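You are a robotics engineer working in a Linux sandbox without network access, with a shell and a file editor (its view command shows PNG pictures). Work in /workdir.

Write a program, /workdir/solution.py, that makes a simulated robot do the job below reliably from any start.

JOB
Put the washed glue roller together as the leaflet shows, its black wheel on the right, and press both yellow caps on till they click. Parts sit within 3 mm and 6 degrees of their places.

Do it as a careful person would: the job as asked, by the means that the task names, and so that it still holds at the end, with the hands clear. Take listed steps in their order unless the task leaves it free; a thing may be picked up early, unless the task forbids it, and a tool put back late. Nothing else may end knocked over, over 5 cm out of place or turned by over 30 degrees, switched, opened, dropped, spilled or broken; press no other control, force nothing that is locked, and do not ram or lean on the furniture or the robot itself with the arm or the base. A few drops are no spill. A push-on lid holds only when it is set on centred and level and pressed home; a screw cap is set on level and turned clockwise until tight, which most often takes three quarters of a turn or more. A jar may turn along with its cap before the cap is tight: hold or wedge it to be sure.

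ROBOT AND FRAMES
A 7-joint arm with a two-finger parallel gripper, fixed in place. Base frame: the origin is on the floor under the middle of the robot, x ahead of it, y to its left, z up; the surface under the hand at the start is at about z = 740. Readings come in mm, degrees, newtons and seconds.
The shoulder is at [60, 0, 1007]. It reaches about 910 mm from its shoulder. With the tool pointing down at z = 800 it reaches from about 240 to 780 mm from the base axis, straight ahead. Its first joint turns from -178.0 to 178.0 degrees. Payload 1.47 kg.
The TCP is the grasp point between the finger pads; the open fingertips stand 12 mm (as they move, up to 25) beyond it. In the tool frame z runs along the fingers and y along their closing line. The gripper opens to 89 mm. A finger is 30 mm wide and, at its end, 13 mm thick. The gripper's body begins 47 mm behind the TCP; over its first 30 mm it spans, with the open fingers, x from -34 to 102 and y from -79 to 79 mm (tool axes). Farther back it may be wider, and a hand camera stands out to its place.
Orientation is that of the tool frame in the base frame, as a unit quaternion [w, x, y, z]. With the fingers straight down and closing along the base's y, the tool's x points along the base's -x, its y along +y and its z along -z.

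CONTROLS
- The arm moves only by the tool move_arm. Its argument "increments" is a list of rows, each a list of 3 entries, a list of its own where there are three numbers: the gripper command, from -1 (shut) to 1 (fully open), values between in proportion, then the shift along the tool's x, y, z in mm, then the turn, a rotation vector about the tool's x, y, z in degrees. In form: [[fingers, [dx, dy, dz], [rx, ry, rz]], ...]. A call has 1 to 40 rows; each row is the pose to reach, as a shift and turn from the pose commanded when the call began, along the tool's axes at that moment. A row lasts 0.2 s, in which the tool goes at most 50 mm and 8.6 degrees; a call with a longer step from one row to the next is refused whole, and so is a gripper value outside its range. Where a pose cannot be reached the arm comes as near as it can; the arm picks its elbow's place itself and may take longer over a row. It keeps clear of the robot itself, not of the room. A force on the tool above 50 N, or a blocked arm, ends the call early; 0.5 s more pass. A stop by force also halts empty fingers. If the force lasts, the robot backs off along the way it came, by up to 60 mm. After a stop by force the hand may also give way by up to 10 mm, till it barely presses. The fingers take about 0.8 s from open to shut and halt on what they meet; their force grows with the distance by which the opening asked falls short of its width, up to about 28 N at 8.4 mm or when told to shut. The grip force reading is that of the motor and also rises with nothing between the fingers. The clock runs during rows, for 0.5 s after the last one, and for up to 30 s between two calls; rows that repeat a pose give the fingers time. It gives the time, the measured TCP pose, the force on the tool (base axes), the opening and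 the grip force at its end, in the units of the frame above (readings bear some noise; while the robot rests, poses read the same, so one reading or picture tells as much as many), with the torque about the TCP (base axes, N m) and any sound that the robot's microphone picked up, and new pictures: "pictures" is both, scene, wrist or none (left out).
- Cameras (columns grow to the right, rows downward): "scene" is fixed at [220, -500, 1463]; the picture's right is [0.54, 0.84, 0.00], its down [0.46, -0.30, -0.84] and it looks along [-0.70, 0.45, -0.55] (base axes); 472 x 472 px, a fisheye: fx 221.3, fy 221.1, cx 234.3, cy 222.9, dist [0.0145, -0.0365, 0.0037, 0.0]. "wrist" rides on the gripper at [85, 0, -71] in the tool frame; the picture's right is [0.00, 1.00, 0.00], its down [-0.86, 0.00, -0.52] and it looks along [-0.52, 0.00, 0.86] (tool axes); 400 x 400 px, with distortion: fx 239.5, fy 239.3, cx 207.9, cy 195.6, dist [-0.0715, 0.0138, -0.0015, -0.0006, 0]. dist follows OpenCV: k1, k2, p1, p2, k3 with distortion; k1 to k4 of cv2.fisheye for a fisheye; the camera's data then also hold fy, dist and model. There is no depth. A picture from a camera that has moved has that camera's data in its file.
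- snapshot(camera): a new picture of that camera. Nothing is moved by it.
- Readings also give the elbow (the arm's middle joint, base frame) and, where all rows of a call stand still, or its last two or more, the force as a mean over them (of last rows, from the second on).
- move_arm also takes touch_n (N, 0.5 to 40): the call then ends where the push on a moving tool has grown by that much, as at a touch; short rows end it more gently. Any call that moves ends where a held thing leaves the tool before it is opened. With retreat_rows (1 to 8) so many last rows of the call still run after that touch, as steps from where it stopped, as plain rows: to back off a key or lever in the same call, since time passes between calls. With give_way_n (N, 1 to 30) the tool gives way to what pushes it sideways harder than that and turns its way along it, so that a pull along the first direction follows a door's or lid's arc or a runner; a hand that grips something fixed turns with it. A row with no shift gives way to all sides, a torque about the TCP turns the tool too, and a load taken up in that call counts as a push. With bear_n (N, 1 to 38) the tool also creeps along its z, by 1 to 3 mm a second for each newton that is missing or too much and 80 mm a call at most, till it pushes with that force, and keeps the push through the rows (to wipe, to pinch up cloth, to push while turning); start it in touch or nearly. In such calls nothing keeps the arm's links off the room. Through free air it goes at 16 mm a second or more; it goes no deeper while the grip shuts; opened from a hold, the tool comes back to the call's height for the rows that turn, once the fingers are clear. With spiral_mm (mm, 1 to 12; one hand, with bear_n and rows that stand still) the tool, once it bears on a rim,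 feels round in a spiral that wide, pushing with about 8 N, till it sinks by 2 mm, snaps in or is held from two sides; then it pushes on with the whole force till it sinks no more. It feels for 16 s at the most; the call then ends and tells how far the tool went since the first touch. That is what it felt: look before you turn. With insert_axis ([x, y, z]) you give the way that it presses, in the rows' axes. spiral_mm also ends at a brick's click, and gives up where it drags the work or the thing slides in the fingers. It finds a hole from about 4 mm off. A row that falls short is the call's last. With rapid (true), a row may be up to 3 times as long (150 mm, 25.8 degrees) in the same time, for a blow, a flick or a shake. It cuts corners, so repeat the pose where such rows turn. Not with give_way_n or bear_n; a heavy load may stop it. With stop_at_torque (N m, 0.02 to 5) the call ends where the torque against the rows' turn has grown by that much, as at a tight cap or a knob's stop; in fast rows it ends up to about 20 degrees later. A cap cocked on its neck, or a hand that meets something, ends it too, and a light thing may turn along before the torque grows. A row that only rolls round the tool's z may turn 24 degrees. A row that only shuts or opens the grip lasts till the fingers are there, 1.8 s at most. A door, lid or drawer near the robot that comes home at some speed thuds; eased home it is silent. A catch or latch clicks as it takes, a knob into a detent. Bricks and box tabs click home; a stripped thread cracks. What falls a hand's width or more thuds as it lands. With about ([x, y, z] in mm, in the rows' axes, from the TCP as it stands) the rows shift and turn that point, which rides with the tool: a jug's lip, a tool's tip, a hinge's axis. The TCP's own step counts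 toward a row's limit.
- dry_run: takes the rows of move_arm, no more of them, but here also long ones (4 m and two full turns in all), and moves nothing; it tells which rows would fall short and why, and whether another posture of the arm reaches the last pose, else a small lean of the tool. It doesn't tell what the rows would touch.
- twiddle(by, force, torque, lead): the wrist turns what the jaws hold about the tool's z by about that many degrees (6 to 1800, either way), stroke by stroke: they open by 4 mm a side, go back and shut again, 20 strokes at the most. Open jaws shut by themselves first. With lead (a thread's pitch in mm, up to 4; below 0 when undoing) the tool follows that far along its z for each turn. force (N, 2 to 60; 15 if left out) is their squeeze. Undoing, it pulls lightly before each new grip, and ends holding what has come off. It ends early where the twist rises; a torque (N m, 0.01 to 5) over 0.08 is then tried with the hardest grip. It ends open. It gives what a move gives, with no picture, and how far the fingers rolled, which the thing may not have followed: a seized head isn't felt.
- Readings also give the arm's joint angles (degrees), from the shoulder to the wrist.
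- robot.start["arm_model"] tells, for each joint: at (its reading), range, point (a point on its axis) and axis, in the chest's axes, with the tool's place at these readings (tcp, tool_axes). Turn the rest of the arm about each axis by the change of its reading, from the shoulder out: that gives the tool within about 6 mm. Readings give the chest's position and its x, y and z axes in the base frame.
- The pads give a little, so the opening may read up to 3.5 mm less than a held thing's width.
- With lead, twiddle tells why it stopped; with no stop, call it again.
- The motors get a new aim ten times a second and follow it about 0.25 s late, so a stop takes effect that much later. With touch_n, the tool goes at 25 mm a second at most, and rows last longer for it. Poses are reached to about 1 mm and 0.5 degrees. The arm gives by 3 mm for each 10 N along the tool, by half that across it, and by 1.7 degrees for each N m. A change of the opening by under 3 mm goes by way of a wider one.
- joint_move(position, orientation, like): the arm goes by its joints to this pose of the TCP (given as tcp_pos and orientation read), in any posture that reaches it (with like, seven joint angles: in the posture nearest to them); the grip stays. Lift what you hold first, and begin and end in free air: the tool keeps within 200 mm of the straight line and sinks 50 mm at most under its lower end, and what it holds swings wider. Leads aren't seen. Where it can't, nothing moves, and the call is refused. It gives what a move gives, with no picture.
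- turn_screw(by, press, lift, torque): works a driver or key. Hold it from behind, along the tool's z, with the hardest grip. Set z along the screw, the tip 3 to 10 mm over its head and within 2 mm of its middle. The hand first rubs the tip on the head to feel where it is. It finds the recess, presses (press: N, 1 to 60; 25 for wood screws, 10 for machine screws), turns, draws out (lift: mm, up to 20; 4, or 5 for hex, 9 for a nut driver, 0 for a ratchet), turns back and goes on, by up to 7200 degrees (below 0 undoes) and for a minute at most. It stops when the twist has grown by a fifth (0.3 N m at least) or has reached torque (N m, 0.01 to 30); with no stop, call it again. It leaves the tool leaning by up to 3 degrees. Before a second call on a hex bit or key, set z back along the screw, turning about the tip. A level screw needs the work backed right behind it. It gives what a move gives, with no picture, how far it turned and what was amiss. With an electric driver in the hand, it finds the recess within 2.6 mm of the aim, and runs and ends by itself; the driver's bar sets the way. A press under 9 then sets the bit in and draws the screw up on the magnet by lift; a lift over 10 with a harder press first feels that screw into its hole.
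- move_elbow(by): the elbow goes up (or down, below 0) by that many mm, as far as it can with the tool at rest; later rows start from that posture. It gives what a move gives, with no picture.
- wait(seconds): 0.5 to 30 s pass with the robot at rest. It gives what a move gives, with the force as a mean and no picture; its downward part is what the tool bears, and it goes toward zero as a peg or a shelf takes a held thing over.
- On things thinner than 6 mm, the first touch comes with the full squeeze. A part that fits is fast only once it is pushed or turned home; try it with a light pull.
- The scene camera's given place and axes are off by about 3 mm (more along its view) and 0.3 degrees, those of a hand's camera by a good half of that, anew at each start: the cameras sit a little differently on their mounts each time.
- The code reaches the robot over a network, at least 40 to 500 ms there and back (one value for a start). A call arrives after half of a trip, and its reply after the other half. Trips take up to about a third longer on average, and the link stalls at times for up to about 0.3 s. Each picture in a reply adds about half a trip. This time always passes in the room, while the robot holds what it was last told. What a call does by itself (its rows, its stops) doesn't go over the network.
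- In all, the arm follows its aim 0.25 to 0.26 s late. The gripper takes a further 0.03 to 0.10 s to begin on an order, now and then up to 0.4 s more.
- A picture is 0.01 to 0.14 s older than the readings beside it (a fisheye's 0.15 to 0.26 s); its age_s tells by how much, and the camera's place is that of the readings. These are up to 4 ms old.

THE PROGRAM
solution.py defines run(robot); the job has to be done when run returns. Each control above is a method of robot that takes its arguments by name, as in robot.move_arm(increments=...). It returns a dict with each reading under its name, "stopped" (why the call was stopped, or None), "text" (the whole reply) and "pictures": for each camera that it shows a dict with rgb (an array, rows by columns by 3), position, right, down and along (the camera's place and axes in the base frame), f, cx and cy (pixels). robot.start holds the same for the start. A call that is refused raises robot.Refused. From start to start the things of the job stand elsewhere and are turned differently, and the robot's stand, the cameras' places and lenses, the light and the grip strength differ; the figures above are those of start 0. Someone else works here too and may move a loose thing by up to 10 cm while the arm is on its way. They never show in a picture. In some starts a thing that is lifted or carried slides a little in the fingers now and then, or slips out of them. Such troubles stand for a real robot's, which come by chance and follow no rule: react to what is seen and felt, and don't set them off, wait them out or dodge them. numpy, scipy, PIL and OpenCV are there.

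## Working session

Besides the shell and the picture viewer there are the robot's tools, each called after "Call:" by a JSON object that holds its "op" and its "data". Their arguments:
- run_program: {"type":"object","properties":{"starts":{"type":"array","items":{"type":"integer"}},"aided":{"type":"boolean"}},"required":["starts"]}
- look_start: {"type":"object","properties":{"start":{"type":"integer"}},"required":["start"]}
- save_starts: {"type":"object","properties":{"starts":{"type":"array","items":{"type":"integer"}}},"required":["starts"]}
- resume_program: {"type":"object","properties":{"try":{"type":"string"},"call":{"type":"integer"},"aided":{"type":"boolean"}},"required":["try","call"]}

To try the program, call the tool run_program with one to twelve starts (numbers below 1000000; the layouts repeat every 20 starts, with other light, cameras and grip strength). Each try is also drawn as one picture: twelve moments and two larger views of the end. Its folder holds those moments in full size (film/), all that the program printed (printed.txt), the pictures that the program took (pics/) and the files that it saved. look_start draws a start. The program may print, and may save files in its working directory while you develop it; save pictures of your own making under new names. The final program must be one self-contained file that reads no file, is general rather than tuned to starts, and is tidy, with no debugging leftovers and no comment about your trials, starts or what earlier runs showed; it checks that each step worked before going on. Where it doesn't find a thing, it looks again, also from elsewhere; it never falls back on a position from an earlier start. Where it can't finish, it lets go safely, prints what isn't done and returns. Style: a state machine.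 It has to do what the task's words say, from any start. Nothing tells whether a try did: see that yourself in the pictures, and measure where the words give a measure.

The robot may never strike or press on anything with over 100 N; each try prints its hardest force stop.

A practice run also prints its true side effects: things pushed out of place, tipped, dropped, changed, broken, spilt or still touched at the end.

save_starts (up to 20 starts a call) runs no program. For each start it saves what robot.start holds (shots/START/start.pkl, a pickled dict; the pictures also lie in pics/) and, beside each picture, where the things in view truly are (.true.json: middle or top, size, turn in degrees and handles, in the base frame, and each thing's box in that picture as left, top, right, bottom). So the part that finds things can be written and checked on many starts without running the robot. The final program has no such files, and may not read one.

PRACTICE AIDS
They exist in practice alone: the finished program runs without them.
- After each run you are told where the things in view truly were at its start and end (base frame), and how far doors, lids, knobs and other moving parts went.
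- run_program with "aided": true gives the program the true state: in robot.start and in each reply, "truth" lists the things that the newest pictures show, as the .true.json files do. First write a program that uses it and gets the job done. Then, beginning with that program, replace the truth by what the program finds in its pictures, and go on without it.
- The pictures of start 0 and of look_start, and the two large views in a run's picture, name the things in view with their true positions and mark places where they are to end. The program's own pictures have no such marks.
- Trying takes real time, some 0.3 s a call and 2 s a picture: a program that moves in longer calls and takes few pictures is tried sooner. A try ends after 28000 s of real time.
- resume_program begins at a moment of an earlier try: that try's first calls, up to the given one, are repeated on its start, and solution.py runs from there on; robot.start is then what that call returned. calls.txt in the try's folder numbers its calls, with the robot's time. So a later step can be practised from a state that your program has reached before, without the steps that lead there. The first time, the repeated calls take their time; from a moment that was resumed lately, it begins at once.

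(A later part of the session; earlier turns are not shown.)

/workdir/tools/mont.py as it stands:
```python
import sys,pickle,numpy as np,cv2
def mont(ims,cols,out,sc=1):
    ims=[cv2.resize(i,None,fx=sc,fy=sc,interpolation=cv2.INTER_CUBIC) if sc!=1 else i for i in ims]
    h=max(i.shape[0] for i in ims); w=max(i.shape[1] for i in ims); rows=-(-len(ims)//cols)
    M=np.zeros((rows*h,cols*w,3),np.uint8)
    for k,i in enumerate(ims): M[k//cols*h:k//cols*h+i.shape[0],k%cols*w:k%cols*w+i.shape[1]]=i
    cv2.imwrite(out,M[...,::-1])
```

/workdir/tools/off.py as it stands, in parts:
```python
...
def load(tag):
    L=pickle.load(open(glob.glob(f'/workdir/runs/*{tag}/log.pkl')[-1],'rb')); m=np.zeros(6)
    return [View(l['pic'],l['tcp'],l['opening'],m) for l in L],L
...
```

```bash
cd /workdir && cat src/45_plan.py src/50_arm.py
```

```text
# ---------------------------------------------------------------- planning

UPPER_ARM, FOREARM, FOREARM_DROOP, WRIST_OFFSET, HAND_LENGTH = 297.7, 351.2, 12.75, 76.0, 247.0
LET_GO = 5.0        # how much wider than a part the fingers open to leave it
TILTS = (0, 6, -6, 12, -12, 18, -18, 24, -24, 30, -30, 37, -37, 45, -45, 53, -53, 60, -60)

# A grasp as planned: the tool's pose, where the part is to go, how far above that it is let go,
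# how wide the faces are apart, and how much wider the fingers open on the way in.
Plan = collections.namedtuple("Plan", "tool goal drop width spare cost")


def lean_of(tool):
    return float(np.degrees(np.arccos(np.clip(-tool[2, 2], -1, 1))))


def wrist_of(tool):
    """The wrist's place from the shoulder with the elbow up, and how far the hand is bent down there."""
    along = tool[:3, 2]
    flange = tool[:3, 3] - HAND_LENGTH * along - SHOULDER
    outward = unit(flange * (1, 1, 0))
    forearm, bend = outward, 90.0
    for _ in range(3):
        wrist = flange - np.sign(bend) * WRIST_OFFSET * unit(forearm - (forearm @ along) * along)
        span = norm(wrist)
        inner = np.arccos(np.clip((FOREARM ** 2 + span ** 2 - UPPER_ARM ** 2) / (2 * FOREARM * span), -1, 1))
        pitch = np.arcsin(wrist[2] / span) - inner - np.radians(FOREARM_DROOP)
        forearm = np.cos(pitch) * outward + np.sin(pitch) * Z
        bend = np.degrees(pitch - np.arctan2(along[2], along @ outward))
    return wrist, bend


def strain(tool):
    """How awkward a pose is for the arm; infinite where it is out of reach."""
    wrist, bend = wrist_of(tool)
    roll = abs(wrap(yaw_and_lean(tool)[0] - azimuth(tool[:3, 3])))
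    if not 130 < norm(wrist[:2]) < norm(wrist) + 1 < 640 or roll > 160:
        return np.inf
    return max(0, (roll - 100) / 40) ** 2 + max(0, (norm(wrist) - 605) / 25) ** 2 + min(max(0, (15 - bend) / 10), 4)


@functools.cache
def hand_points(opening):
    """Points on the fingers and on the body of the hand."""
    shape = gripper_shape(opening)
    fine, coarse = shape.skin(3.0), shape.skin(12.0)
    return fine[fine[:, 2] > -17], coarse[coarse[:, 2] <= -17]


def room_for(tools, opening, things, limit=5.0, load=None):
    """The least clearance, up to a limit, of the hand and its load at these poses.

    It is below 0 also where they meet the table. The leaflet counts as nearer than it is.
    """
    least = limit
    clouds = [(points, points.mean(0), norm(points - points.mean(0)).max())
              for points in (*hand_points(round(opening)), load) if points is not None]
    for tool, (points, middle, radius) in itertools.product(tools, clouds):
        least = min(least, 20 * ((points @ tool[2, :3]).min() + tool[2, 3] - TABLE))
        for thing in things:
            berth = 8.0 * (thing.shape is LEAFLET)
            relative = inverse(thing.pose) @ tool
            low, high = thing.shape.bounds
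            centre = apply(relative, middle)
            if least > 0 and norm(centre - np.clip(centre, low, high)) < radius + limit + berth:
                least = min(least, thing.shape.clearance(apply(relative, points), limit + berth) - berth)
        if least <= 0:
            break
    return least


def grasps(part):
    """All ways to set the fingers on a part as it lies: the tool's pose, the width and a cost."""
    across, back = np.meshgrid(np.linspace(-15, 15, 31), np.linspace(-30, 0, 31))
    for grip in part.shape.grips:
        closing = part.pose[:3, grip.axis]
        if abs(closing[2]) > 0.65:
            continue
        down = unit(closing[2] * closing - Z)
        for tilt, (j, sink) in itertools.product(TILTS, enumerate(grip.sinks)):
            cosine, sine, _ = direction(tilt)
            depth = back * cosine - across * sine
            touching = depth > depth.max() - sink - grip.rise
            offset = (-(across * cosine + back * sine)[touching].mean(), 0, sink - depth.max())
            for sign, (i, anchor) in itertools.product((1, -1), enumerate(grip.anchors)):
                upright = pose(apply(part.pose, anchor), np.c_[sign * np.cross(closing, down), sign * closing, down])
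                tool = upright @ shift(*offset) @ turn(y=tilt) @ shift(z=-reach_of_tips(grip.width))
                yield tool, grip.width, grip.cost + 0.3 * i + 0.5 * j


def way_in(tool, width, part, things):
    """What it costs the hand to get to a grasp and lift off, and the spare opening that it takes."""
    least = room_for([shift(z=up) @ tool for up in (0, 15, 40)], width, things)
    best = (np.inf, 0)
    if least > 1 and room_for([tool], width + 6, [part]) > 1:
        for spare in (20, 14, 9):
            room = min(least, room_for([tool @ shift(z=-back) for back in (0, 8, 20, 45)], min(width + spare, 89), things))
            if room > 1:
                best = min(best, (0.08 * (20 - spare) + 0.5 * max(0, 4 - room), spare))
            if room >= min(least, 4):
                break
    return best


def way_out(tool, width, things, drops):
    """What it costs the hand to let go at that pose and leave, and the drop that it takes."""
    best = (np.inf, 0)
    for drop in sorted(drops, reverse=True):
        at = shift(z=drop) @ tool
        room = room_for([at @ shift(z=-back) for back in (0, 15)], width + LET_GO, things, 3.0)
        if room < 0.3:
            break
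        best = min(best, (0.12 * drop + 0.4 * (3 - room), drop))
    if best[0] < np.inf and room_for([shift(z=best[1] + up) @ tool for up in (10, 25, 50)], width + LET_GO, things) < 0.3:
        return np.inf, 0
    return best


def plan_move(part, goals, things, drops=(0,), most_lean=62, shunned=()):
    """The best grasp that takes a part to one of the goals, each a pose with a cost; or None."""
    options = []
    for tool, width, cost in grasps(part):
        cost += (lean_of(tool) / 25) ** 2 + strain(tool) + strain(tool @ shift(z=-70))
        cost += sum(4 for other in shunned if norm(untwist(inverse(other) @ tool)) < 20)
        hold = inverse(part.pose) @ tool
        for goal, extra in goals if cost < np.inf else ():
            lean = lean_of(goal @ hold)
            if lean < most_lean:
                options.append((cost + extra + (lean / 16) ** 2, tool, width, goal, goal @ hold))
    best, entries, patience = Plan(None, None, 0, 0, 0, np.inf), {}, 150
    for cost, tool, width, goal, end in sorted(options, key=lambda option: option[0]):
        patience -= best.tool is not None
        if cost > best.cost or not patience:
            break
        cost += strain(end) + strain(shift(z=100) @ end) / 2
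        if cost < best.cost and id(tool) not in entries:
            entries[id(tool)] = way_in(tool, width, part, things)
        entry, spare = entries.get(id(tool), (np.inf, 0))
        if cost + entry < best.cost:
            leaving, drop = way_out(end, width, things, drops)
            if cost + entry + leaving < best.cost:
                best = Plan(tool, goal, drop, width, spare, cost + entry + leaving)
    return best if best.tool is not None else None


def likenesses(shape, at):
    """The poses in which a shape looks the same as at that one."""
    rolls = range(-30, 31, 10) if shape.rolls else (0,)
    return [at @ twin @ turn(x=roll) for twin in shape.twins for roll in rolls]


def levelled(shape, at):
    """The same pose, a roller being rolled so that its y lies level."""
    if not shape.rolls or abs(at[2, 0]) > 0.95:
        return at
    y = unit(np.cross(Z, at[:3, 0]))
    return pose(at[:3, 3], np.c_[at[:3, 0], y, np.cross(at[:3, 0], y)])


def viewpoint(target, yaw, distance, slant):
    """The tool pose whose camera looks at the target, so far off the vertical, from the heading yaw."""
    tool = hand((0, 0, 0), yaw) @ turn(y=31.2 - slant)
    camera = tool @ CAMERA_IN_TOOL
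    return shift(*(target - distance * camera[:3, 2] - camera[:3, 3])) @ tool


def viewpoints(target, distance, count, things, blinds, taken=()):
    """Clear tool poses that show the target past the blinds from different sides."""
    ring = target + np.array([15 * direction(angle) + 8 * Z for angle in range(0, 360, 60)])
    options = []
    for roll, slant, farther in itertools.product(range(-135, 136, 30), (31, 16, 0, -15), (0, 50, 110)):
        tool = viewpoint(target, azimuth(target) + roll, distance + farther, slant)
        cost = strain(tool) + (31 - slant) / 30 + farther / 50 + abs(roll) / 200
        if cost < np.inf:
            eye = (tool @ CAMERA_IN_TOOL)[:3, 3]
            hidden = np.any([np.zeros(len(ring))] + [blind.hides(eye, ring, 1.0) for blind in blinds], 0)
            options.append((cost + 6 * hidden.mean(), unit(target - eye), tool))
    chosen, sights = [], [unit(target - view.camera[:3, 3]) for view in taken]
    while options and len(chosen) < count:
        options.sort(key=lambda o: o[0] + 6 * sum(max(0, 0.75 - norm(o[1] - sight)) for sight in sights))
        _, sight, tool = options.pop(0)
        if room_for([tool], 89, things, 20.0) > 15:
            chosen.append(tool)
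            sights.append(sight)
    return sorted(chosen, key=lambda tool: wrap(yaw_and_lean(tool)[0] - azimuth(target)))
# ---------------------------------------------------------------- moving

class Arm:
    """The robot, with a running estimate of the pose that it was last told to hold."""

    def __init__(self, robot):
        self.robot, self.reading = robot, robot.start
        self.aim = self.measured
        self.grip = 1.0
        self.mount = np.zeros(6)
        self.sounds = ""

    @property
    def measured(self):
        w, x, y, z = self.reading["orientation"]
        return pose(self.reading["tcp_pos"], Rotation.from_quat([x, y, z, w]).as_matrix())

    @property
    def opening(self):
        return self.reading["gripper_width"]

    @property
    def force(self):
        return np.array(self.reading.get("mean force", self.reading["wrist_force"]), float)

    def note(self, reading):
        self.reading = reading
        self.sounds += " ".join(line for line in reading["text"].splitlines() if line.startswith("sound"))

    def follow(self, poses, **options):
        """Go through the poses, one to a row. Returns why the arm stopped early, or None."""
        while poses:
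            batch, poses = poses[:16], poses[16:]
            steps = [untwist(inverse(self.aim) @ p) for p in batch]
            rows = [[self.grip, step[:3].tolist(), step[3:].tolist()] for step in steps]
            self.note(self.robot.move_arm(increments=rows, **options))
            if self.reading["stopped"]:
                self.aim = self.nearest_on_way([self.aim] + batch)
                return self.reading["stopped"]
            self.aim = batch[-1]
        return None

    def nearest_on_way(self, poses):
        way = [blend(a, b, share) for a, b in zip(poses, poses[1:]) for share in np.linspace(0, 1, 11)]
        back = inverse(self.measured)
        return min(way, key=lambda p: norm(untwist(back @ p) * (1, 1, 1, 2, 2, 2)))

    def way(self, goal, step=40.0, swing=7.5):
        """Poses along a straight line, the wrist rolling the way that its joint has room for."""
        (yaw, lean), (end_yaw, end_lean) = yaw_and_lean(self.aim), yaw_and_lean(goal)
        start, end = self.aim[:3, 3], goal[:3, 3]
        roll = wrap(end_yaw - yaw)
        if abs(roll) > 25:
            joint = self.reading["joint angles"][6]
            wound = wrap(yaw - azimuth(start) + joint) - joint
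            roll = wrap(end_yaw - azimuth(end)) - wound + wrap(azimuth(end) - azimuth(start))
        count = int(max(1, np.ceil(norm(end - start) / step), np.ceil((abs(roll) + norm(end_lean - lean)) / swing)))
        return [hand(start + k * (end - start), yaw + k * roll, lean + k * (end_lean - lean))
                for k in np.arange(1, count + 1) / count]

    def go(self, goal, step=40.0, swing=7.5, rest=0, **options):
        poses = self.way(goal, step, swing)
        return self.follow(poses + [goal] * rest, **options)

    def open_to(self, opening):
        self.grip = float(np.clip(opening / 44.5 - 1, -1, 1))
        self.follow([self.aim] * 3)

    def wait(self, seconds=0.5):
        self.note(self.robot.wait(seconds=seconds))

    def look(self):
        picture = self.robot.snapshot(camera="wrist")["pictures"]["wrist"]
        return View(picture, self.measured[:3, 3], self.opening, self.mount)


def viewpoint(target, yaw, distance, slant):
    """The tool pose whose camera looks at the target, so far off the vertical, from the heading yaw."""
    tool = hand((0, 0, 0), yaw) @ turn(y=31.2 - slant)
    camera = tool @ CAMERA_IN_TOOL
    return shift(*(target - distance * camera[:3, 2] - camera[:3, 3])) @ tool
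```

```bash
cd /workdir && for f in tools/mk.sh tools/dev.py tools/off.py tools/show.py tools/t3.py tools/t6.py tools/ex7.py; do echo "#### $f"; cat $f; done
```

```text
#### tools/mk.sh
#!/bin/bash
cd /workdir; cat src/[1-5]*.py tools/dev.py tools/$1.py > solution.py; python3 -c "import solution"
#### tools/dev.py
# ---- development helpers
import pickle
np.set_printoptions(precision=2,suppress=True,linewidth=170)
LOG=[]
_look=Arm.look
def _logged(self):
    v=_look(self); LOG.append(dict(pic=v.data,tcp=self.measured[:3,3].copy(),opening=self.opening,mount=self.mount.copy(),aim=self.aim.copy(),t=self.reading['t'])); return v
Arm.look=_logged
def save(): pickle.dump(LOG,open('log.pkl','wb'))
def brief(a,tag=''):
    r=a.reading; print(f"{tag} t={r['t']} off={untwist(inverse(a.aim)@a.measured)} z={r['tcp_pos'][2]} F={a.force} M={r['wrist_torque']} w={r['gripper_width']} g={r['grasp_force']}",(r['stopped'] or '')[:70],a.sounds); a.sounds=''
SHAPES={'roller frame':(FRAME,shift(0,14,-53)),'glue trough':(TROUGH,shift()),'glue wiper':(WIPER,shift()),'brass roller':(BRASS,shift(x=-9)),'rubber roller':(RUBBER,shift()),'feed shelf':(SHELF,shift()),'bearing cap':(CAP,shift())}
def truths(tr,name):
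    return [Thing(SHAPES[name][0],shift(*t['centre'])@turn(z=t['yaw'])@SHAPES[name][1]) for t in tr if t['name']==name]
#### tools/off.py
# offline loader: exec src + dev
import glob,sys,pickle,time
sys.path.insert(0,'/workdir/tools')
for f in sorted(glob.glob('/workdir/src/[1-8]*.py')): exec(compile(open(f).read(),f,'exec'))
np.set_printoptions(precision=2,suppress=True,linewidth=170)
from mont import mont
SHAPES={'roller frame':(FRAME,shift(0,14,-53)),'glue trough':(TROUGH,shift()),'glue wiper':(WIPER,shift()),'brass roller':(BRASS,shift(x=-9)),'rubber roller':(RUBBER,shift()),'feed shelf':(SHELF,shift()),'bearing cap':(CAP,shift())}
def load(tag):
    L=pickle.load(open(glob.glob(f'/workdir/runs/*{tag}/log.pkl')[-1],'rb')); m=np.zeros(6)
    return [View(l['pic'],l['tcp'],l['opening'],m) for l in L],L
def alltruth(L):
    out={}
    for l in L:
        for t in l.get('truth') or []:
            k=[k for k in out if k[0]==t['name'] and norm(np.array(k[1])-t['centre'])<5]
            if not k: out[(t['name'],tuple(t['centre']))]=t
    return list(out.values())
def truths(tr,name):
    return [Thing(SHAPES[name][0],shift(*t['centre'])@turn(z=t['yaw'])@SHAPES[name][1]) for t in tr if t['name']==name]
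def draw(v,things,sc=2,others=(),col=(0,255,0)):
    im=cv2.resize(v.data['rgb'],None,fx=sc,fy=sc,interpolation=cv2.INTER_CUBIC)
    for t in things:
        _,px,_=v.edges_of(t,[o for o in (*things,*others) if o is not t])
        for p in np.round((px+.5)*sc-.5).astype(int): im[p[1],p[0]]=col
    return im[:int(355*sc)]
#### tools/show.py
import sys;sys.path.insert(0,'/workdir/tools')
from mont import *
import glob
r=sys.argv[1]
d=glob.glob(f'/workdir/runs/{int(r):03d}_*')[0] if r.isdigit() else glob.glob(f'/workdir/runs/*{r}')[-1]
fs=sorted(glob.glob(d+'/pics/*wrist.png'))[1:]
ids=eval(sys.argv[2]) if len(sys.argv)>2 and sys.argv[2] else range(len(fs))
ims=[]
for i in ids:
    im=cv2.imread(fs[i])[...,::-1][:355].copy(); cv2.putText(im,str(i%len(fs)),(3,14),0,.5,(255,255,0)); ims.append(im)
cols=int(sys.argv[3]) if len(sys.argv)>3 else 4
print(d,len(fs),'pictures'); mont(ims,cols,'/workdir/out/a.png',float(sys.argv[4]) if len(sys.argv)>4 else 1)
#### tools/t3.py
exec(open('/workdir/tools/off.py').read())
def err(t,ts):
    if t is None or not ts: return '   ?'
    e=min((untwist(inverse(o.pose@w)@t.pose) for o in ts for w in t.shape.twins),key=lambda e:norm(e))
    return '%3.0f/%-2.0f'%(norm(e[:3]),norm(e[3:]))
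for s in eval(sys.argv[1]):
    V,L=load(f'start{s}'); tr=alltruth(L); known=[]; line=f'{s} '; reg=table_top(V)&(norm(GRID[...,:2]-SHOULDER[:2])<950); cv2.imwrite(f'out/top{s}.png',reg.T[::-1,::-1].astype(np.uint8)*255)
    T={n:truths(tr,n) for n in SHAPES}
    T['rack']=[Thing(RACK,shift(z=-34)@T['rubber roller'][0].pose)]
    T['leaf']=[Thing(LEAFLET,shift(*t['centre'][:2],740)@turn(z=t['yaw'])@shift(y=-96)@turn(x=-30)) for t in tr if t['name']=='roller leaflet']
    for n,sh in (('leaf',LEAFLET),('roller frame',FRAME),('rack',RACK),('brass roller',BRASS),('rubber roller',RUBBER),('glue wiper',WIPER),('feed shelf',SHELF),('glue trough',TROUGH),('bearing cap',CAP),('bearing cap',CAP)):
        t0=time.time(); t=search(sh,V,known,reg if sh not in (BRASS,RUBBER,WIPER) else norm(GRID-known[2].position)<150,rests=sh.rests[:1],enough=.45 if sh in(BRASS,RUBBER,WIPER) else .55); c=t.credit if t else 0
        line+=f'|{n.split()[-1][:2]} {err(t,T[n])} {c:.2f} {time.time()-t0:.0f}'
        if t: known.append(t)
    print(line,flush=True)
#### tools/t6.py
exec(open('/workdir/tools/off.py').read())
LEAF={122:(632,586,-54),123:None,133:(670,541,-37),134:None}
for s in eval(sys.argv[1]):
    V,L=load(f'start{s}'); tr=alltruth(L)
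    T={n:truths(tr,n) for n in SHAPES}
    rack=Thing(RACK,shift(z=-34)@T['rubber roller'][0].pose)
    lf=[Thing(LEAFLET,shift(*t['centre'][:2],740)@turn(z=t['yaw'])@shift(y=-96)@turn(x=-30)) for t in tr if t['name']=='roller leaflet'] or [search(LEAFLET,V,[],table_top(V))]
    if s==121: w=T['glue wiper'][0]; w.pose=w.pose@turn(x=51)
    F=T['roller frame'][0]
    steps=[(T['glue trough'][0],shift(z=26),(0,)),(T['glue wiper'][0],shift(0,24.5,74),(0,10,20)),(T['brass roller'][0],shift(z=56),range(0,28,3)),(T['rubber roller'][0],shift(z=88),(0,3,6)),(T['bearing cap'][0],shift(72,0,109),(0,)),(T['bearing cap'][1],shift(-72,0,109),(0,)),(T['feed shelf'][0],shift(0,-56,71),(0,2,4))]
    things=[F,rack]+lf+[p for p,_,_ in steps]; line=f'{s}'
    for p,seat,drops in steps:
        t0=time.time(); pl=plan_move(p,[(g,0) for g in likenesses(p.shape,F.pose@seat)],[t for t in things if t is not p],drops)
        if pl:
            end=pl.goal@inverse(p.pose)@pl.tool
            line+=f' |{p.shape.colour[:3]} w{pl.width:.0f}+{pl.spare} L{lean_of(pl.tool):.0f}/{lean_of(end):.0f} d{pl.drop} c{pl.cost:.0f} {time.time()-t0:.0f}s'
        else: line+=f' |{p.shape.colour[:3]} NONE {time.time()-t0:.0f}s'
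        p.pose=F.pose@seat
    print(line,flush=True)
#### tools/ex7.py
def run(robot):
    a=Arm(robot); T=[robot.start['truth']]
    up=a.aim.copy(); up[2,3]=max(up[2,3],1100); a.go(up)
    azs=[-45,-20,5,30,55,80,105]
    if azimuth(a.aim[:3,3])>30: azs=azs[::-1]
    for az in azs:
        target=SHOULDER*(1,1,0)+520*direction(az)+Z*TABLE
        a.go(viewpoint(target,az,490,0),rest=1)
        r=robot.snapshot(camera='wrist'); T.append(r.get('truth'))
        LOG.append(dict(pic=r['pictures']['wrist'],tcp=a.measured[:3,3].copy(),opening=a.opening,mount=a.mount.copy(),aim=a.aim.copy(),truth=r.get('truth')))
    LOG[0]['start']=robot.start
    save()
```

```bash
cd /workdir && for f in tools/ex4.py tools/exlib.py tools/ex5.py tools/ex6.py; do echo "#### $f"; cat $f; done; echo; head -c 5000 runs/007_start5/printed.txt; echo ......; head -c 6000 runs/008_start5/printed.txt
```

```text
#### tools/ex4.py
def run(robot):
    a=Arm(robot)
    F=Thing(FRAME,shift(388.2,-26,740)@turn(z=-97)@shift(y=14))
    a.go(hand((420,-60,1000),90))
    vs=[]
    for yaw,sl in ((120,31),(45,10),(-30,31),(-110,15)):
        a.go(viewpoint(F.position+Z*50,yaw,225,sl),rest=1); vs.append(a.look())
    fit([F],vs,spans=(8,6,4,3,2,1.5,1.5),calibrate=True); print('mount',a.mount,F.support,untwist(F.pose))
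    base=hand(apply(F.pose,(0,24,185)),83)
    a.go(base,rest=1); a.open_to(5)
    def meas(tag):
        v=a.look(); f=Thing(FRAME,F.pose,(5,5,5,.08,.08,1)); fit([f],[v])
        true=F.pose@inverse(f.pose)@v.tool
        d=lambda p:np.r_[p[:3,3]-a.aim[:3,3],untwist(p@inverse(a.aim))[5]]
        print(tag,(a.aim[:3,3]-base[:3,3]).round(1),'true',d(true),'read',d(v.tool),a.reading['joint angles'])
    meas('start')
    for k in range(3): a.follow([a.aim]*2); meas('still')
    for k in range(6): a.go(shift(z=-3)@a.aim); meas('down')
    for k in range(6): a.go(shift(z=3)@a.aim,step=.5); meas('upslow')
    for k in range(6): a.go(shift(z=-3)@a.aim,step=.5,touch_n=3); meas('touch')
    for k in range(6): a.go(shift(z=3)@a.aim,step=1,give_way_n=3); meas('give')
    for k in range(8): a.go(shift(x=.5)@a.aim); meas('x')
    for k in range(8): a.go(shift(y=.5)@a.aim,give_way_n=3); meas('ygive')
    for k in range(6): a.go(a.aim@turn(z=.3)); meas('yaw')
    save()
#### tools/exlib.py
def grasp(tip,yaw,tilt,width): return shift(*tip)@turn(z=yaw)@turn(x=180)@turn(y=tilt)@shift(z=-reach_of_tips(width))
def relyaw(T): return wrap(yaw_and_lean(T)[0]-azimuth(T[:3,3]))
def raised(T,z): T=T.copy(); T[2,3]=z; return T
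def travel(a,goal,z=930):
    a.go(raised(a.aim,max(z,a.aim[2,3]))); a.go(raised(goal,max(z,goal[2,3]))); a.go(goal,rest=1)
def calibrate(a,F):
    a.go(raised(a.aim,1000)); vs=[]
    for yaw,sl in ((120,31),(45,10),(-30,31),(-110,15)):
        a.go(viewpoint(F.position+Z*50,yaw+azimuth(F.position),225,sl),rest=1); vs.append(a.look())
    fit([F],vs,spans=(8,6,4,3,2,1.5,1.5),calibrate=True); print('mount',a.mount,F.support,untwist(F.pose))
def pick(a,P,G,width,extra=16,others=()):
    P.pose=min((P.pose@t for t in P.shape.twins[:2]),key=lambda p:abs(relyaw(p@G)))
    a.open_to(89); travel(a,shift(z=75)@P.pose@G); v=a.look(); fit([P],[v],others,spans=(8,6,4,3,2,1.5,1.5)); print('pick',untwist(P.pose),P.support,P.seen)
    a.aim=blend(a.aim,v.tool,.6)
    a.open_to(width+extra); a.go(shift(z=25)@P.pose@G); a.go(P.pose@G,step=5,touch_n=5); brief(a,'down')
    a.open_to(0); brief(a,'shut'); H=inverse(a.measured)@P.pose; H0=inverse(G)
    a.go(shift(z=50)@a.aim,step=10,rest=3); brief(a,'lifted')
    v=a.look(); P.pose=v.tool@H; P.slack=(3,3,3,3,3,3); fit([P],[v],spans=(8,6,4,3,2,1.5,1.5)); H=inverse(v.tool)@P.pose
    print('held',untwist(inverse(H0)@H),P.support,P.seen); return H
def sight(a,F,P,H,seat,others=()):
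    v=a.look(); f=Thing(FRAME,F.pose,(3,3,1,.08,.08,1)); P.pose=v.tool@H; P.slack=(2,2,2,2,2,2)
    fit([f,P],[v],[Thing(s,F.pose@p) for s,p in others]); H=inverse(v.tool)@P.pose; F.pose=f.pose
    print('  sight',untwist(inverse(f.pose@seat)@P.pose),'sup %.2f %d %.2f %d'%(f.support,f.seen,P.support,P.seen),'frame',untwist(f.pose)[[0,1,2,5]])
    a.aim=blend(a.aim,v.tool,.6)
    return H
def over(a,F,P,H,seat,lift,others=(),sym=True):
    if sym: seat=min((seat@t for t in P.shape.twins[:2]),key=lambda s:abs(relyaw(F.pose@s@inverse(H))))
    travel(a,shift(z=lift+8)@F.pose@seat@inverse(H),z=950)
    for k in range(2):
        H=sight(a,F,P,H,seat,others); a.go(shift(z=lift)@F.pose@seat@inverse(H),rest=1)
    return sight(a,F,P,H,seat,others),seat
#### tools/ex5.py
exec(open('/workdir/tools/exlib.py').read())
def run(robot):
    a=Arm(robot); tr=robot.start['truth']
    F,=truths(tr,'roller frame'); calibrate(a,F)
    P,=truths(tr,'glue trough')
    H=pick(a,P,grasp((0,0,-1),0,14,56),56)
    H,seat=over(a,F,P,H,shift(z=24),100)
    a.go(shift(z=20)@F.pose@seat@inverse(H),step=5,touch_n=4); brief(a,'in'); H=sight(a,F,P,H,seat)
    a.go(shift(z=-3)@F.pose@seat@inverse(H),step=2,touch_n=4); brief(a,'seat'); H=sight(a,F,P,H,seat)
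    a.open_to(68); brief(a,'open'); a.go(shift(z=110)@a.aim,step=10,touch_n=8); brief(a,'out')
    done=[(TROUGH,seat)]
    P,=truths(tr,'glue wiper')
    H=pick(a,P,grasp((0,0,3),0,0,3),3,extra=20)
    H,seat=over(a,F,P,H,shift(0,24.5,74),62,done)
    a.go(shift(z=45)@F.pose@seat@inverse(H),step=1.5,touch_n=2); brief(a,'in'); H=sight(a,F,P,H,seat,done)
    if a.reading['stopped']:
        a.follow([a.aim]*5,bear_n=8,spiral_mm=3); print(a.reading['text']); brief(a,'spiral'); a.aim=a.measured;H=sight(a,F,P,H,seat,done)
    save()
#### tools/ex6.py
exec(open('/workdir/tools/exlib.py').read())
def run(robot):
    a=Arm(robot); a.grip=-1; a.mount[:]=[-0.58,2.15,-0.76,-0.2,0.01,0.15]
    F=Thing(FRAME,shift(402,-27.6,740)@turn(z=-97))
    a.open_to(14); a.go(shift(z=110)@a.aim,step=10,touch_n=8); brief(a,'out')
    done=[(TROUGH,shift(z=26)),(WIPER,shift(0,24.5,74))]
    P=Thing(BRASS,shift(344,-240,778)@turn(z=-90))
    H=pick(a,P,grasp((36,0,-5),180,10,40),40)
    H,seat=over(a,F,P,H,shift(z=56),62,done)
    a.go(shift(z=24)@F.pose@seat@inverse(H),step=2,touch_n=4,rest=3); brief(a,'in'); H=sight(a,F,P,H,seat,done)
    a.open_to(48); print(a.reading['text'][-200:]); brief(a,'open'); a.go(shift(z=90)@a.aim,step=10,touch_n=8); brief(a,'out'); a.look()
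    done+=[(BRASS,seat)]
    P=Thing(RUBBER,shift(424,-240,774)@turn(z=-90))
    H=pick(a,P,grasp((36,0,-5),180,10,24),24)
    H,seat=over(a,F,P,H,shift(z=88),30,done)
    a.go(shift(z=-3)@F.pose@seat@inverse(H),step=2,touch_n=4); brief(a,'in'); H=sight(a,F,P,H,seat,done)
    a.open_to(32); brief(a,'open'); a.go(shift(z=70)@a.aim,step=10,touch_n=8); brief(a,'out'); a.look()
    done+=[(RUBBER,seat)]
    for x,y,yaw,side in((439,217,-69,1),(467,143,-132,-1)):
        P=Thing(CAP,shift(x,y,750)@turn(z=yaw))
        H=pick(a,P,grasp((0,0,-3),90,0,20),20)
        H,seat=over(a,F,P,H,shift(72*side,0,108),13,done)
        a.go(shift(z=-3)@F.pose@seat@inverse(H),step=1.5,touch_n=4); brief(a,'in'); H=sight(a,F,P,H,seat,done)
        if side>0: a.follow([a.aim]*5,bear_n=20,spiral_mm=3)
        else: a.follow([a.aim]*8,bear_n=10)
        print(a.reading['text'][-420:]); a.aim=a.measured; brief(a,'spiral'); H=sight(a,F,P,H,seat,done)
        a.open_to(30); brief(a,'open'); a.go(shift(z=25)@a.aim,step=10,touch_n=8); a.open_to(0); a.look()
        a.go(shift(z=-25)@a.aim,step=1.5,touch_n=4); brief(a,'top')
        a.follow([a.aim]*10,bear_n=30); print(a.reading['text'][-300:]); brief(a,'press'); a.aim=a.measured
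        a.go(shift(z=50)@a.aim); a.look()
        done+=[(CAP,seat)]
    P=Thing(SHELF,shift(507,288,745)@turn(z=-85))
    H=pick(a,P,grasp((0,0,-2.5),0,0,48),48)
    H,seat=over(a,F,P,H,shift(0,-56,71),16,done)
    a.go(shift(z=-3)@F.pose@seat@inverse(H),step=1.5,touch_n=4); brief(a,'in'); H=sight(a,F,P,H,seat,done)
    a.follow([a.aim]*5,bear_n=8,spiral_mm=3);print(a.reading['text'][-300:]); a.aim=a.measured; brief(a,'spiral'); H=sight(a,F,P,H,seat,done)
    a.open_to(54); brief(a,'open'); a.go(shift(z=110)@a.aim,step=10,touch_n=8); a.open_to(89); a.look()
    save()

mount [-0.58  2.15 -0.76 -0.2   0.01  0.15] 0.8969796 [402.02 -27.61 739.91   0.07  -0.02 -96.96]
pick [336.12 272.51 753.95  -0.    -0.    68.93] 1.0 206
down t=36.5 off=[-0.11  0.99 -0.55 -0.02 -0.11 -0.31] z=774.2 F=[-0.3  0.  -0.7] M=[0.04, 0.02, 0.02] w=72.1 g=0.1  
shut t=38.1 off=[-0.27  0.84 -0.59 -0.02 -0.11 -0.31] z=774.2 F=[0.21 0.07 0.1 ] M=[-0.03, 0.01, 0.06] w=55.8 g=20.8  
lifted t=40.2 off=[-0.51  3.03 -0.13  0.24 -0.33 -0.11] z=823.7 F=[ 0.31 -0.16 -0.64] M=[0.03, -0.01, 0.0] w=55.8 g=20.8  
held [ 0.98  0.2  -0.73 -0.62  0.73  0.21] 0.76097304 153
  sight [ -1.35  -3.85 111.31   0.01  -0.66   0.06] sup 0.81 136 0.68 153 frame [401.6  -27.32 739.79 -97.13]
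  sight [  0.14  -0.59 100.44  -0.39  -0.46   0.06] sup 0.84 121 0.76 153 frame [401.88 -27.72 739.97 -97.1 ]
  sight [  0.23  -0.56 100.48  -0.26  -0.24   0.07] sup 0.82 117 0.75 153 frame [401.81 -27.71 739.84 -97.11]
in t=53.8 off=[-1.49  0.38  0.17 -0.19 -0.17 -0.13] z=803.1 F=[ 0.9  0.  -1. ] M=[-0.01, 0.02, 0.01] w=55.8 g=20.5  
  sight [-0.59  0.26 19.6  -0.36 -0.2  -0.19] sup 0.73 270 0.81 154 frame [402.29 -28.45 739.69 -96.93]
seat t=56.8 off=[ 1.83  1.35  0.41 -0.03  0.3   0.1 ] z=786.5 F=[-0.5 -0.3  0.1] M=[0.06, -0.05, 0.02] w=55.8 g=20.8 stopped in row 11: the force on the tool changed by as much as was ask 
  sight [ 2.61 -0.72  3.88  0.02 -0.25 -0.12] sup 0.27 216 0.81 140 frame [402.6  -28.52 739.54 -96.98]
open t=58.4 off=[ 0.33  0.59  0.19  0.25 -0.59  0.12] z=786.5 F=[-0.04  0.18  0.01] M=[0.01, 0.01, 0.01] w=67.9 g=0.0  
out t=63.4 off=[-0.21  0.07 -2.5   0.35 -0.51 -0.03] z=899.0 F=[0.  0.3 0. ] M=[0.01, -0.01, -0.01] w=67.9 g=0.1  
pick [ 498.06 -240.41  774.04   -0.      0.01  -89.94] 0.9756098 246
down t=77.5 off=[ 1.29 -0.43  1.44  0.01  0.    0.06] z=800.6 F=[ 0.3  0.3 -0.2] M=[0.01, 0.02, -0.01] w=23.8 g=0.1  
shut t=79.1 off=[ 1.49 -0.23  1.24 -0.15  0.    0.06] z=800.8 F=[-0.6  -0.49  0.12] M=[-0.01, 0.02, -0.01] w=2.8 g=18.0  
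lifted t=81.3 off=[1.58 0.67 1.84 0.01 0.   0.06] z=850.2 F=[0.18 0.22 0.01] M=[-0.02, 0.0, 0.04] w=2.8 g=18.2  
held [-1.95 -0.16  0.73  0.3  -0.01  0.1 ] 1.0 66
  sight [-0.35 -1.24 67.44  0.26 -0.43  0.24] sup 0.90 377 1.00 66 frame [402.59 -27.77 739.97 -97.09]
  sight [-1.23 -0.27 60.11 -0.    0.13  0.34] sup 0.93 377 0.99 67 frame [402.29 -28.24 740.55 -97.03]
  sight [-0.4  -0.79 63.3  -0.03  0.27 -0.11] sup 0.93 379 0.97 67 frame [402.25 -27.03 740.11 -97.12]
in t=94.0 off=[-1.1   0.7   0.09  0.2  -0.18 -0.  ] z=898.6 F=[-0.2  0.4 -0.7] M=[0.02, -0.01, 0.02] w=2.8 g=18.0 stopped in row 6: the force on the tool changed by as much as was aske 
  sight [-0.7  -0.61 56.58  0.01  0.37 -0.24] sup 0.94 380 1.00 69 frame [402.82 -28.13 739.78 -97.01]
t: 99.8
tcp_pos: [427.2, -29.2, 842.3]
orientation: [0.0, 0.749, 0.663, -0.001]
wrist_force: [-1.2, 0.9, 1.3]
mean force: [-0.57, 0.17, 1.61]
wrist_torque: [-0.08, 0.02, -0.01]
gripper_width: 2.8
grasp_force: 17.6
joint angles: [8.1, -7.4, -12.7, 147.9, -2.9, 39.4, -85.3]
elbow: [73.0, -10.6, 1306.5]
joints allow a turn about the tool's z of: [260.0, -90.0]
the tool went since the first touch: [-0.2, 0.6, -56.5]
chest position: [0.8, -0.6, 1006.2]
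chest axes: [[1.0, 0.0, 0.0], [0.0, 1.0, 0.0], [0.0, 0.0, 1.0]]
stopped in row 5: it sank and bears again, or is held from two sides; the commanded pose is now the measured one
spiral t=99.8 off=[ 0.24 -0.31 56.43  0.54  0.21 -0.44] z=842.3 F=[-0.57  0.17  1.61] M=[-0.08, 0.02, -0.01] w=2.8 g=17.6 stopped in row 5: it sank and bears again, or is held from two sides;  
  sight [-0.41 -0.48 -1.13  0.35  0.45  0.62] sup 0.88 362 0.98 51 frame [402.08 -27.58 739.7  -97.14]
......
out t=105.4 off=[-0.15  1.23 -0.59 -0.08  0.09  0.  ] z=952.5 F=[ 0.  -0.2 -0.3] M=[-0.01, 0.01, 0.0] w=14.1 g=0.0  
pick [ 343.85 -240.22  777.84   -0.     -0.    -89.91] 0.80142397 182
down t=115.7 off=[ 1.23 -0.41 -0.14 -0.23  0.15 -0.25] z=796.8 F=[ 0.1 -0.3 -0.2] M=[-0.02, -0.02, 0.0] w=55.6 g=0.0  
shut t=117.3 off=[ 1.59 -0.01 -0.48 -0.23  0.15 -0.25] z=797.2 F=[ 0.12  0.16 -0.13] M=[0.07, 0.0, -0.03] w=39.5 g=20.4  
lifted t=119.5 off=[ 0.4  -1.31  0.53 -0.16 -0.1  -0.17] z=846.0 F=[-0.25  0.08 -3.13] M=[-0.07, -0.01, 0.01] w=39.5 g=20.6  
held [ 1.74  0.24 -0.94 -0.27 -0.38 -0.22] 0.92727274 110
  sight [-0.91 -4.45 71.37 -0.22  0.4   0.38] sup 0.94 265 0.83 109 frame [401.82 -28.03 740.37 -97.08]
  sight [-0.72 -1.7  61.2   0.14  0.06 -0.16] sup 0.94 261 0.85 109 frame [402.39 -27.3  739.72 -96.92]
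  sight [-0.38  0.83 61.67  0.07 -0.02 -0.13] sup 0.93 253 0.87 110 frame [402.69 -28.26 739.7  -97.06]
in t=128.9 off=[-0.17  0.15 -0.09 -0.04 -0.05  0.01] z=862.0 F=[-0.4 -0.8 -3.5] M=[-0.13, 0.02, 0.04] w=39.5 g=21.2 stopped in row 10: the force on the tool changed by as much as was ask 
  sight [-0.68  0.75 47.31  0.08  0.04  0.01] sup 0.92 283 0.84 98 frame [401.81 -28.43 739.56 -97.12]
4.6, -103.6]
elbow: [33.6, -23.2, 1302.5]
joints allow a turn about the tool's z of: [290.0, -120.0]
chest position: [0.8, -0.6, 1006.2]
chest axes: [[1.0, 0.0, 0.0], [0.0, 1.0, 0.0], [0.0, 0.0, 1.0]]
open t=130.5 off=[ 1.81  1.37 -0.02  0.02 -0.07 -0.06] z=862.3 F=[ 0.01 -0.18 -0.42] M=[0.01, -0.01, 0.01] w=48.0 g=0.0  
out t=134.7 off=[ 0.68  0.83 -0.93  0.02 -0.07 -0.06] z=953.0 F=[ 0.5 -0.3  0.3] M=[0.02, -0.03, -0.01] w=48.7 g=0.0  
pick [ 424.12 -239.11  773.97   -0.      0.     89.99] 0.85056376 137
down t=149.0 off=[-1.52 -2.77  0.13  0.1  -0.02 -0.25] z=793.2 F=[-0.2  0.6 -0.2] M=[0.01, 0.01, 0.01] w=40.2 g=0.0  
shut t=150.4 off=[-1.22 -0.17  1.3  -0.39 -0.18 -0.13] z=792.1 F=[-2.49  0.03  0.34] M=[0.04, 0.1, -0.03] w=23.8 g=20.9  
lifted t=152.6 off=[-2.13 -2.67  0.12  0.02 -0.26 -0.25] z=843.1 F=[ 0.24  0.48 -1.34] M=[0.04, 0.0, -0.03] w=23.8 g=20.7  
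held [-1.26  0.03  0.88 -0.41 -0.2  -0.06] 0.939759 83
  sight [ 0.09  0.46 37.98  0.01 -0.48 -0.05] sup 0.97 285 0.94 82 frame [402.05 -29.   739.39 -97.13]
  sight [ 0.39  0.88 29.82  0.04  0.21 -0.06] sup 0.94 286 0.93 83 frame [402.26 -28.13 739.21 -96.95]
  sight [-0.05 -0.38 31.13  0.12  0.78 -0.15] sup 0.97 283 0.91 83 frame [403.02 -28.45 738.95 -97.03]
in t=166.5 off=[ 0.27 -0.06  0.    0.21 -0.08 -0.12] z=863.7 F=[-0.8  0.2 -0.4] M=[-0.08, 0.04, 0.01] w=23.8 g=21.2 stopped in row 8: the force on the tool changed by as much as was aske 
  sight [-0.26  0.5  18.2  -0.04  0.33  0.16] sup 0.93 269 0.90 79 frame [402.71 -27.9  739.4  -97.07]
open t=168.2 off=[ 0.23  0.15 -0.34  0.14 -0.06 -0.06] z=864.2 F=[ 0.09  0.16 -0.33] M=[-0.03, 0.02, -0.01] w=32.1 g=0.0  
out t=171.6 off=[ 0.98  0.83 -2.33 -0.03 -0.04  0.01] z=936.3 F=[ 0.3 -1.   0.1] M=[0.02, -0.01, 0.0] w=32.1 g=0.1  
pick [440.53 217.15 749.94   0.    -0.   -67.87] 0.8699787 102
down t=182.6 off=[-2.34 -0.15 -0.26  0.36 -0.05  0.23] z=772.2 F=[ 0.5 -0.7  0.5] M=[0.01, -0.03, 0.04] w=36.0 g=0.1  
shut t=184.2 off=[-2.38 -0.05 -0.36  0.36 -0.05  0.23] z=772.3 F=[-0.17 -0.1   0.01] M=[0.03, -0.04, 0.01] w=19.3 g=21.2  
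lifted t=186.4 off=[-3.9  -0.02  0.14  0.36 -0.05  0.23] z=821.8 F=[-0.05 -0.12 -0.17] M=[-0.03, -0.01, -0.01] w=19.3 g=20.6  
held [ 0.04  0.43 -1.66  0.62 -0.4   0.23] 1.0 49
  sight [-0.55  1.19 23.29 -0.49 -0.35 -0.39] sup 0.80 325 0.98 49 frame [402.44 -27.47 739.2  -96.74]
  sight [ 0.11 -0.28 13.3   0.17 -0.22 -0.11] sup 0.78 281 0.98 49 frame [402.09 -27.77 739.41 -96.7 ]
  sight [ 1.06 -0.63 13.45  0.02  0.18 -0.14] sup 0.78 294 0.96 49 frame [402.29 -27.19 739.87 -96.78]
in t=196.4 off=[-0.49  1.28  0.09  0.15 -0.03 -0.07] z=872.3 F=[1.2 1.3 1.1] M=[0.01, -0.03, 0.02] w=19.3 g=21.0 stopped in row 9: the force on the tool changed by as much as was aske 
  sight [ 0.39 -0.13  2.99  0.67  0.4  -0.  ] sup 0.84 257 0.81 43 frame [401.81 -28.55 739.41 -96.76]
s: [-9.1, -15.4, -7.4, 149.8, -3.0, 45.9, -7.1]
elbow: [31.3, -2.6, 1304.9]
joints allow a turn about the tool's z of: [190.0, -210.0]
the tool went since the first touch: [0.6, 0.7, -1.0]
chest position: [0.7, -0.6, 1006.2]
chest axes: [[1.0, 0.0, 0.0001], [0.0, 1.0, 0.0], [-0.0001, 0.0, 1.0]]
heard: snap
stopped in row 5: it sank and bears again, or is held from two sides; the commanded pose is now the measured one
spiral t=199.0 off=[0. 0. 0. 0. 0. 0.] z=870.8 F=[-1.57  1.54 10.41] M=[0.03, -0.03, 0.0] w=19.3 g=20.9 stopped in row 5: it sank and bears again, or is held from two sides;  
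  sight [ 0.07  0.04  1.31  0.47 -0.2  -0.08] sup 0.77 238 0.97 38 frame [402.22 -27.6  738.82 -96.86]
open t=200.6 off=[-0.04 -0.5  -0.19  0.02 -0.06 -0.07] z=870.8 F=[-0.07 -0.29  0.28] M=[-0.01, 0.05, 0.02] w=29.4 g=0.0  
top t=206.6 off=[ 0.74  0.11 -0.05  0.02 -0.06 -0.07] z=883.3 F=[-0.2 -0.1  0.7] M=[-0.01, -0.04, -0.03] w=0.0 g=17.0 stopped in row 11: the force on the tool changed by as much as was ask 
06]
gripper_width: 0.0
grasp_force: 14.8
joint angles: [-9.1, -16.5, -7.4, 148.5, -3.0, 48.2, -7.2]
elbow: [24.8, -0.9, 1301.2]
joints allow a turn about the tool's z of: [190.0, -210.0]
chest position: [-0.2, 0.7, 1006.8]
chest axes: [[1.0, 0.0, 0.0008], [0.0, 1.0, -0.0002], [-0.0008, 0.0002, 1.0]]
press t=209.2 off=[ 1.26  0.25  0.25 -0.09  0.06  0.04] z=883.0 F=[-13.3    3.49  27.43] M=[0.11, 0.3, 0.06] w=0.0 g=14.8  
pick [ 466.92  143.73  749.94    0.      0.   -131.72] 0.95098037 102
down t=220.9 off=[-1.15  1.6   4.44 -0.12 -0.32  0.22] z=767.5 F=[ 0.2  0.5 -0.4] M=[0.03, -0.02, 0.0] w=35.4 g=0.1  
shut t=222.5 off=[-1.06  1.4   4.44 -0.12 -0.32  0.22] z=767.5 F=[-0.07 -0.03 -0.39] M=[0.0, -0.05, 0.0] w=19.6 g=21.0  
lifted t=224.7 off=[ 0.45  0.99  4.64 -0.12 -0.32  0.22] z=817.3 F=[ 0.03 -0.38  0.17] M=[-0.01, -0.01, -0.01] w=19.6 g=20.9  
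held [-0.81 -0.35  3.59  0.75 -2.57 -0.06] 0.788637 66
  sight
```

View /workdir/start0/pics/000_scene.png

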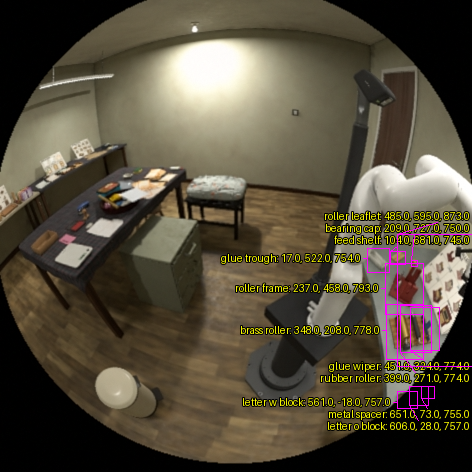

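```bash
cd /workdir && python3 tools/show.py start131 "" 3 1.0; ls runs/011_start131; python3 - <<'E'
import pickle
L=pickle.load(open('/workdir/runs/011_start131/log.pkl','rb'))
s=L[0]['start']
print(s.keys()); print(s['text']); print(s['arm_model'])
E
```

```text
/workdir/runs/011_start131 7 pictures
calls.txt
film
film.png
log.pkl
pics
printed.txt
solution.py
dict_keys(['stopped', 'text', 't', 'tcp_pos', 'orientation', 'wrist_force', 'wrist_torque', 'gripper_width', 'grasp_force', 'joint angles', 'elbow', 'chest position', 'chest axes', 'truth', 'pictures', 'arm_model'])
t: 0.0
tcp_pos: [227.1, 284.0, 1041.0]
orientation: [0.0, 0.0, 1.0, 0.0]
wrist_force: [-0.6, -0.7, 0.0]
wrist_torque: [0.0, 0.02, -0.05]
gripper_width: 88.9
grasp_force: 0.1
joint angles: [60.2, -29.3, -0.4, 132.1, -0.2, 77.2, -120.1]
elbow: [10.0, -85.5, 1288.8]
chest position: [0.5, 0.3, 1007.4]
chest axes: [[1.0, 0.0, 0.0], [0.0, 1.0, 0.0], [0.0, 0.0, 1.0]]
{'at': [60.2, -29.31, -0.45, 132.09, -0.23, 77.22, -120.14], 'range': [[-175.0, 175.0], [-116.0, 118.0], [-175.0, 175.0], [-3.0, 181.0], [-175.0, 175.0], [-95.0, 178.0], [-175.0, 175.0]], 'point': [[60.0, 0.0, 0.0], [60.0, 0.0, 0.0], [-11.3, -124.5, 255.5], [11.8, -85.0, 281.2], [188.4, 218.6, 281.0], [188.4, 218.6, 281.0], [226.6, 284.3, 184.0]], 'axis': [[0.0, 0.0, 1.0], [-0.8677, 0.497, 0.0], [-0.2433, -0.4248, 0.872], [-0.8643, 0.5029, 0.0038], [0.4897, 0.8433, -0.2212], [-0.8648, 0.5022, -0.0001], [0.0001, 0.0, -1.0]], 'slides': [False, False, False, False, False, False, False], 'tcp': [226.6, 284.3, 34.2], 'tool_axes': [[-1.0, 0.0, -0.0001], [0.0, 1.0, 0.0], [0.0001, 0.0, -1.0]]}
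```

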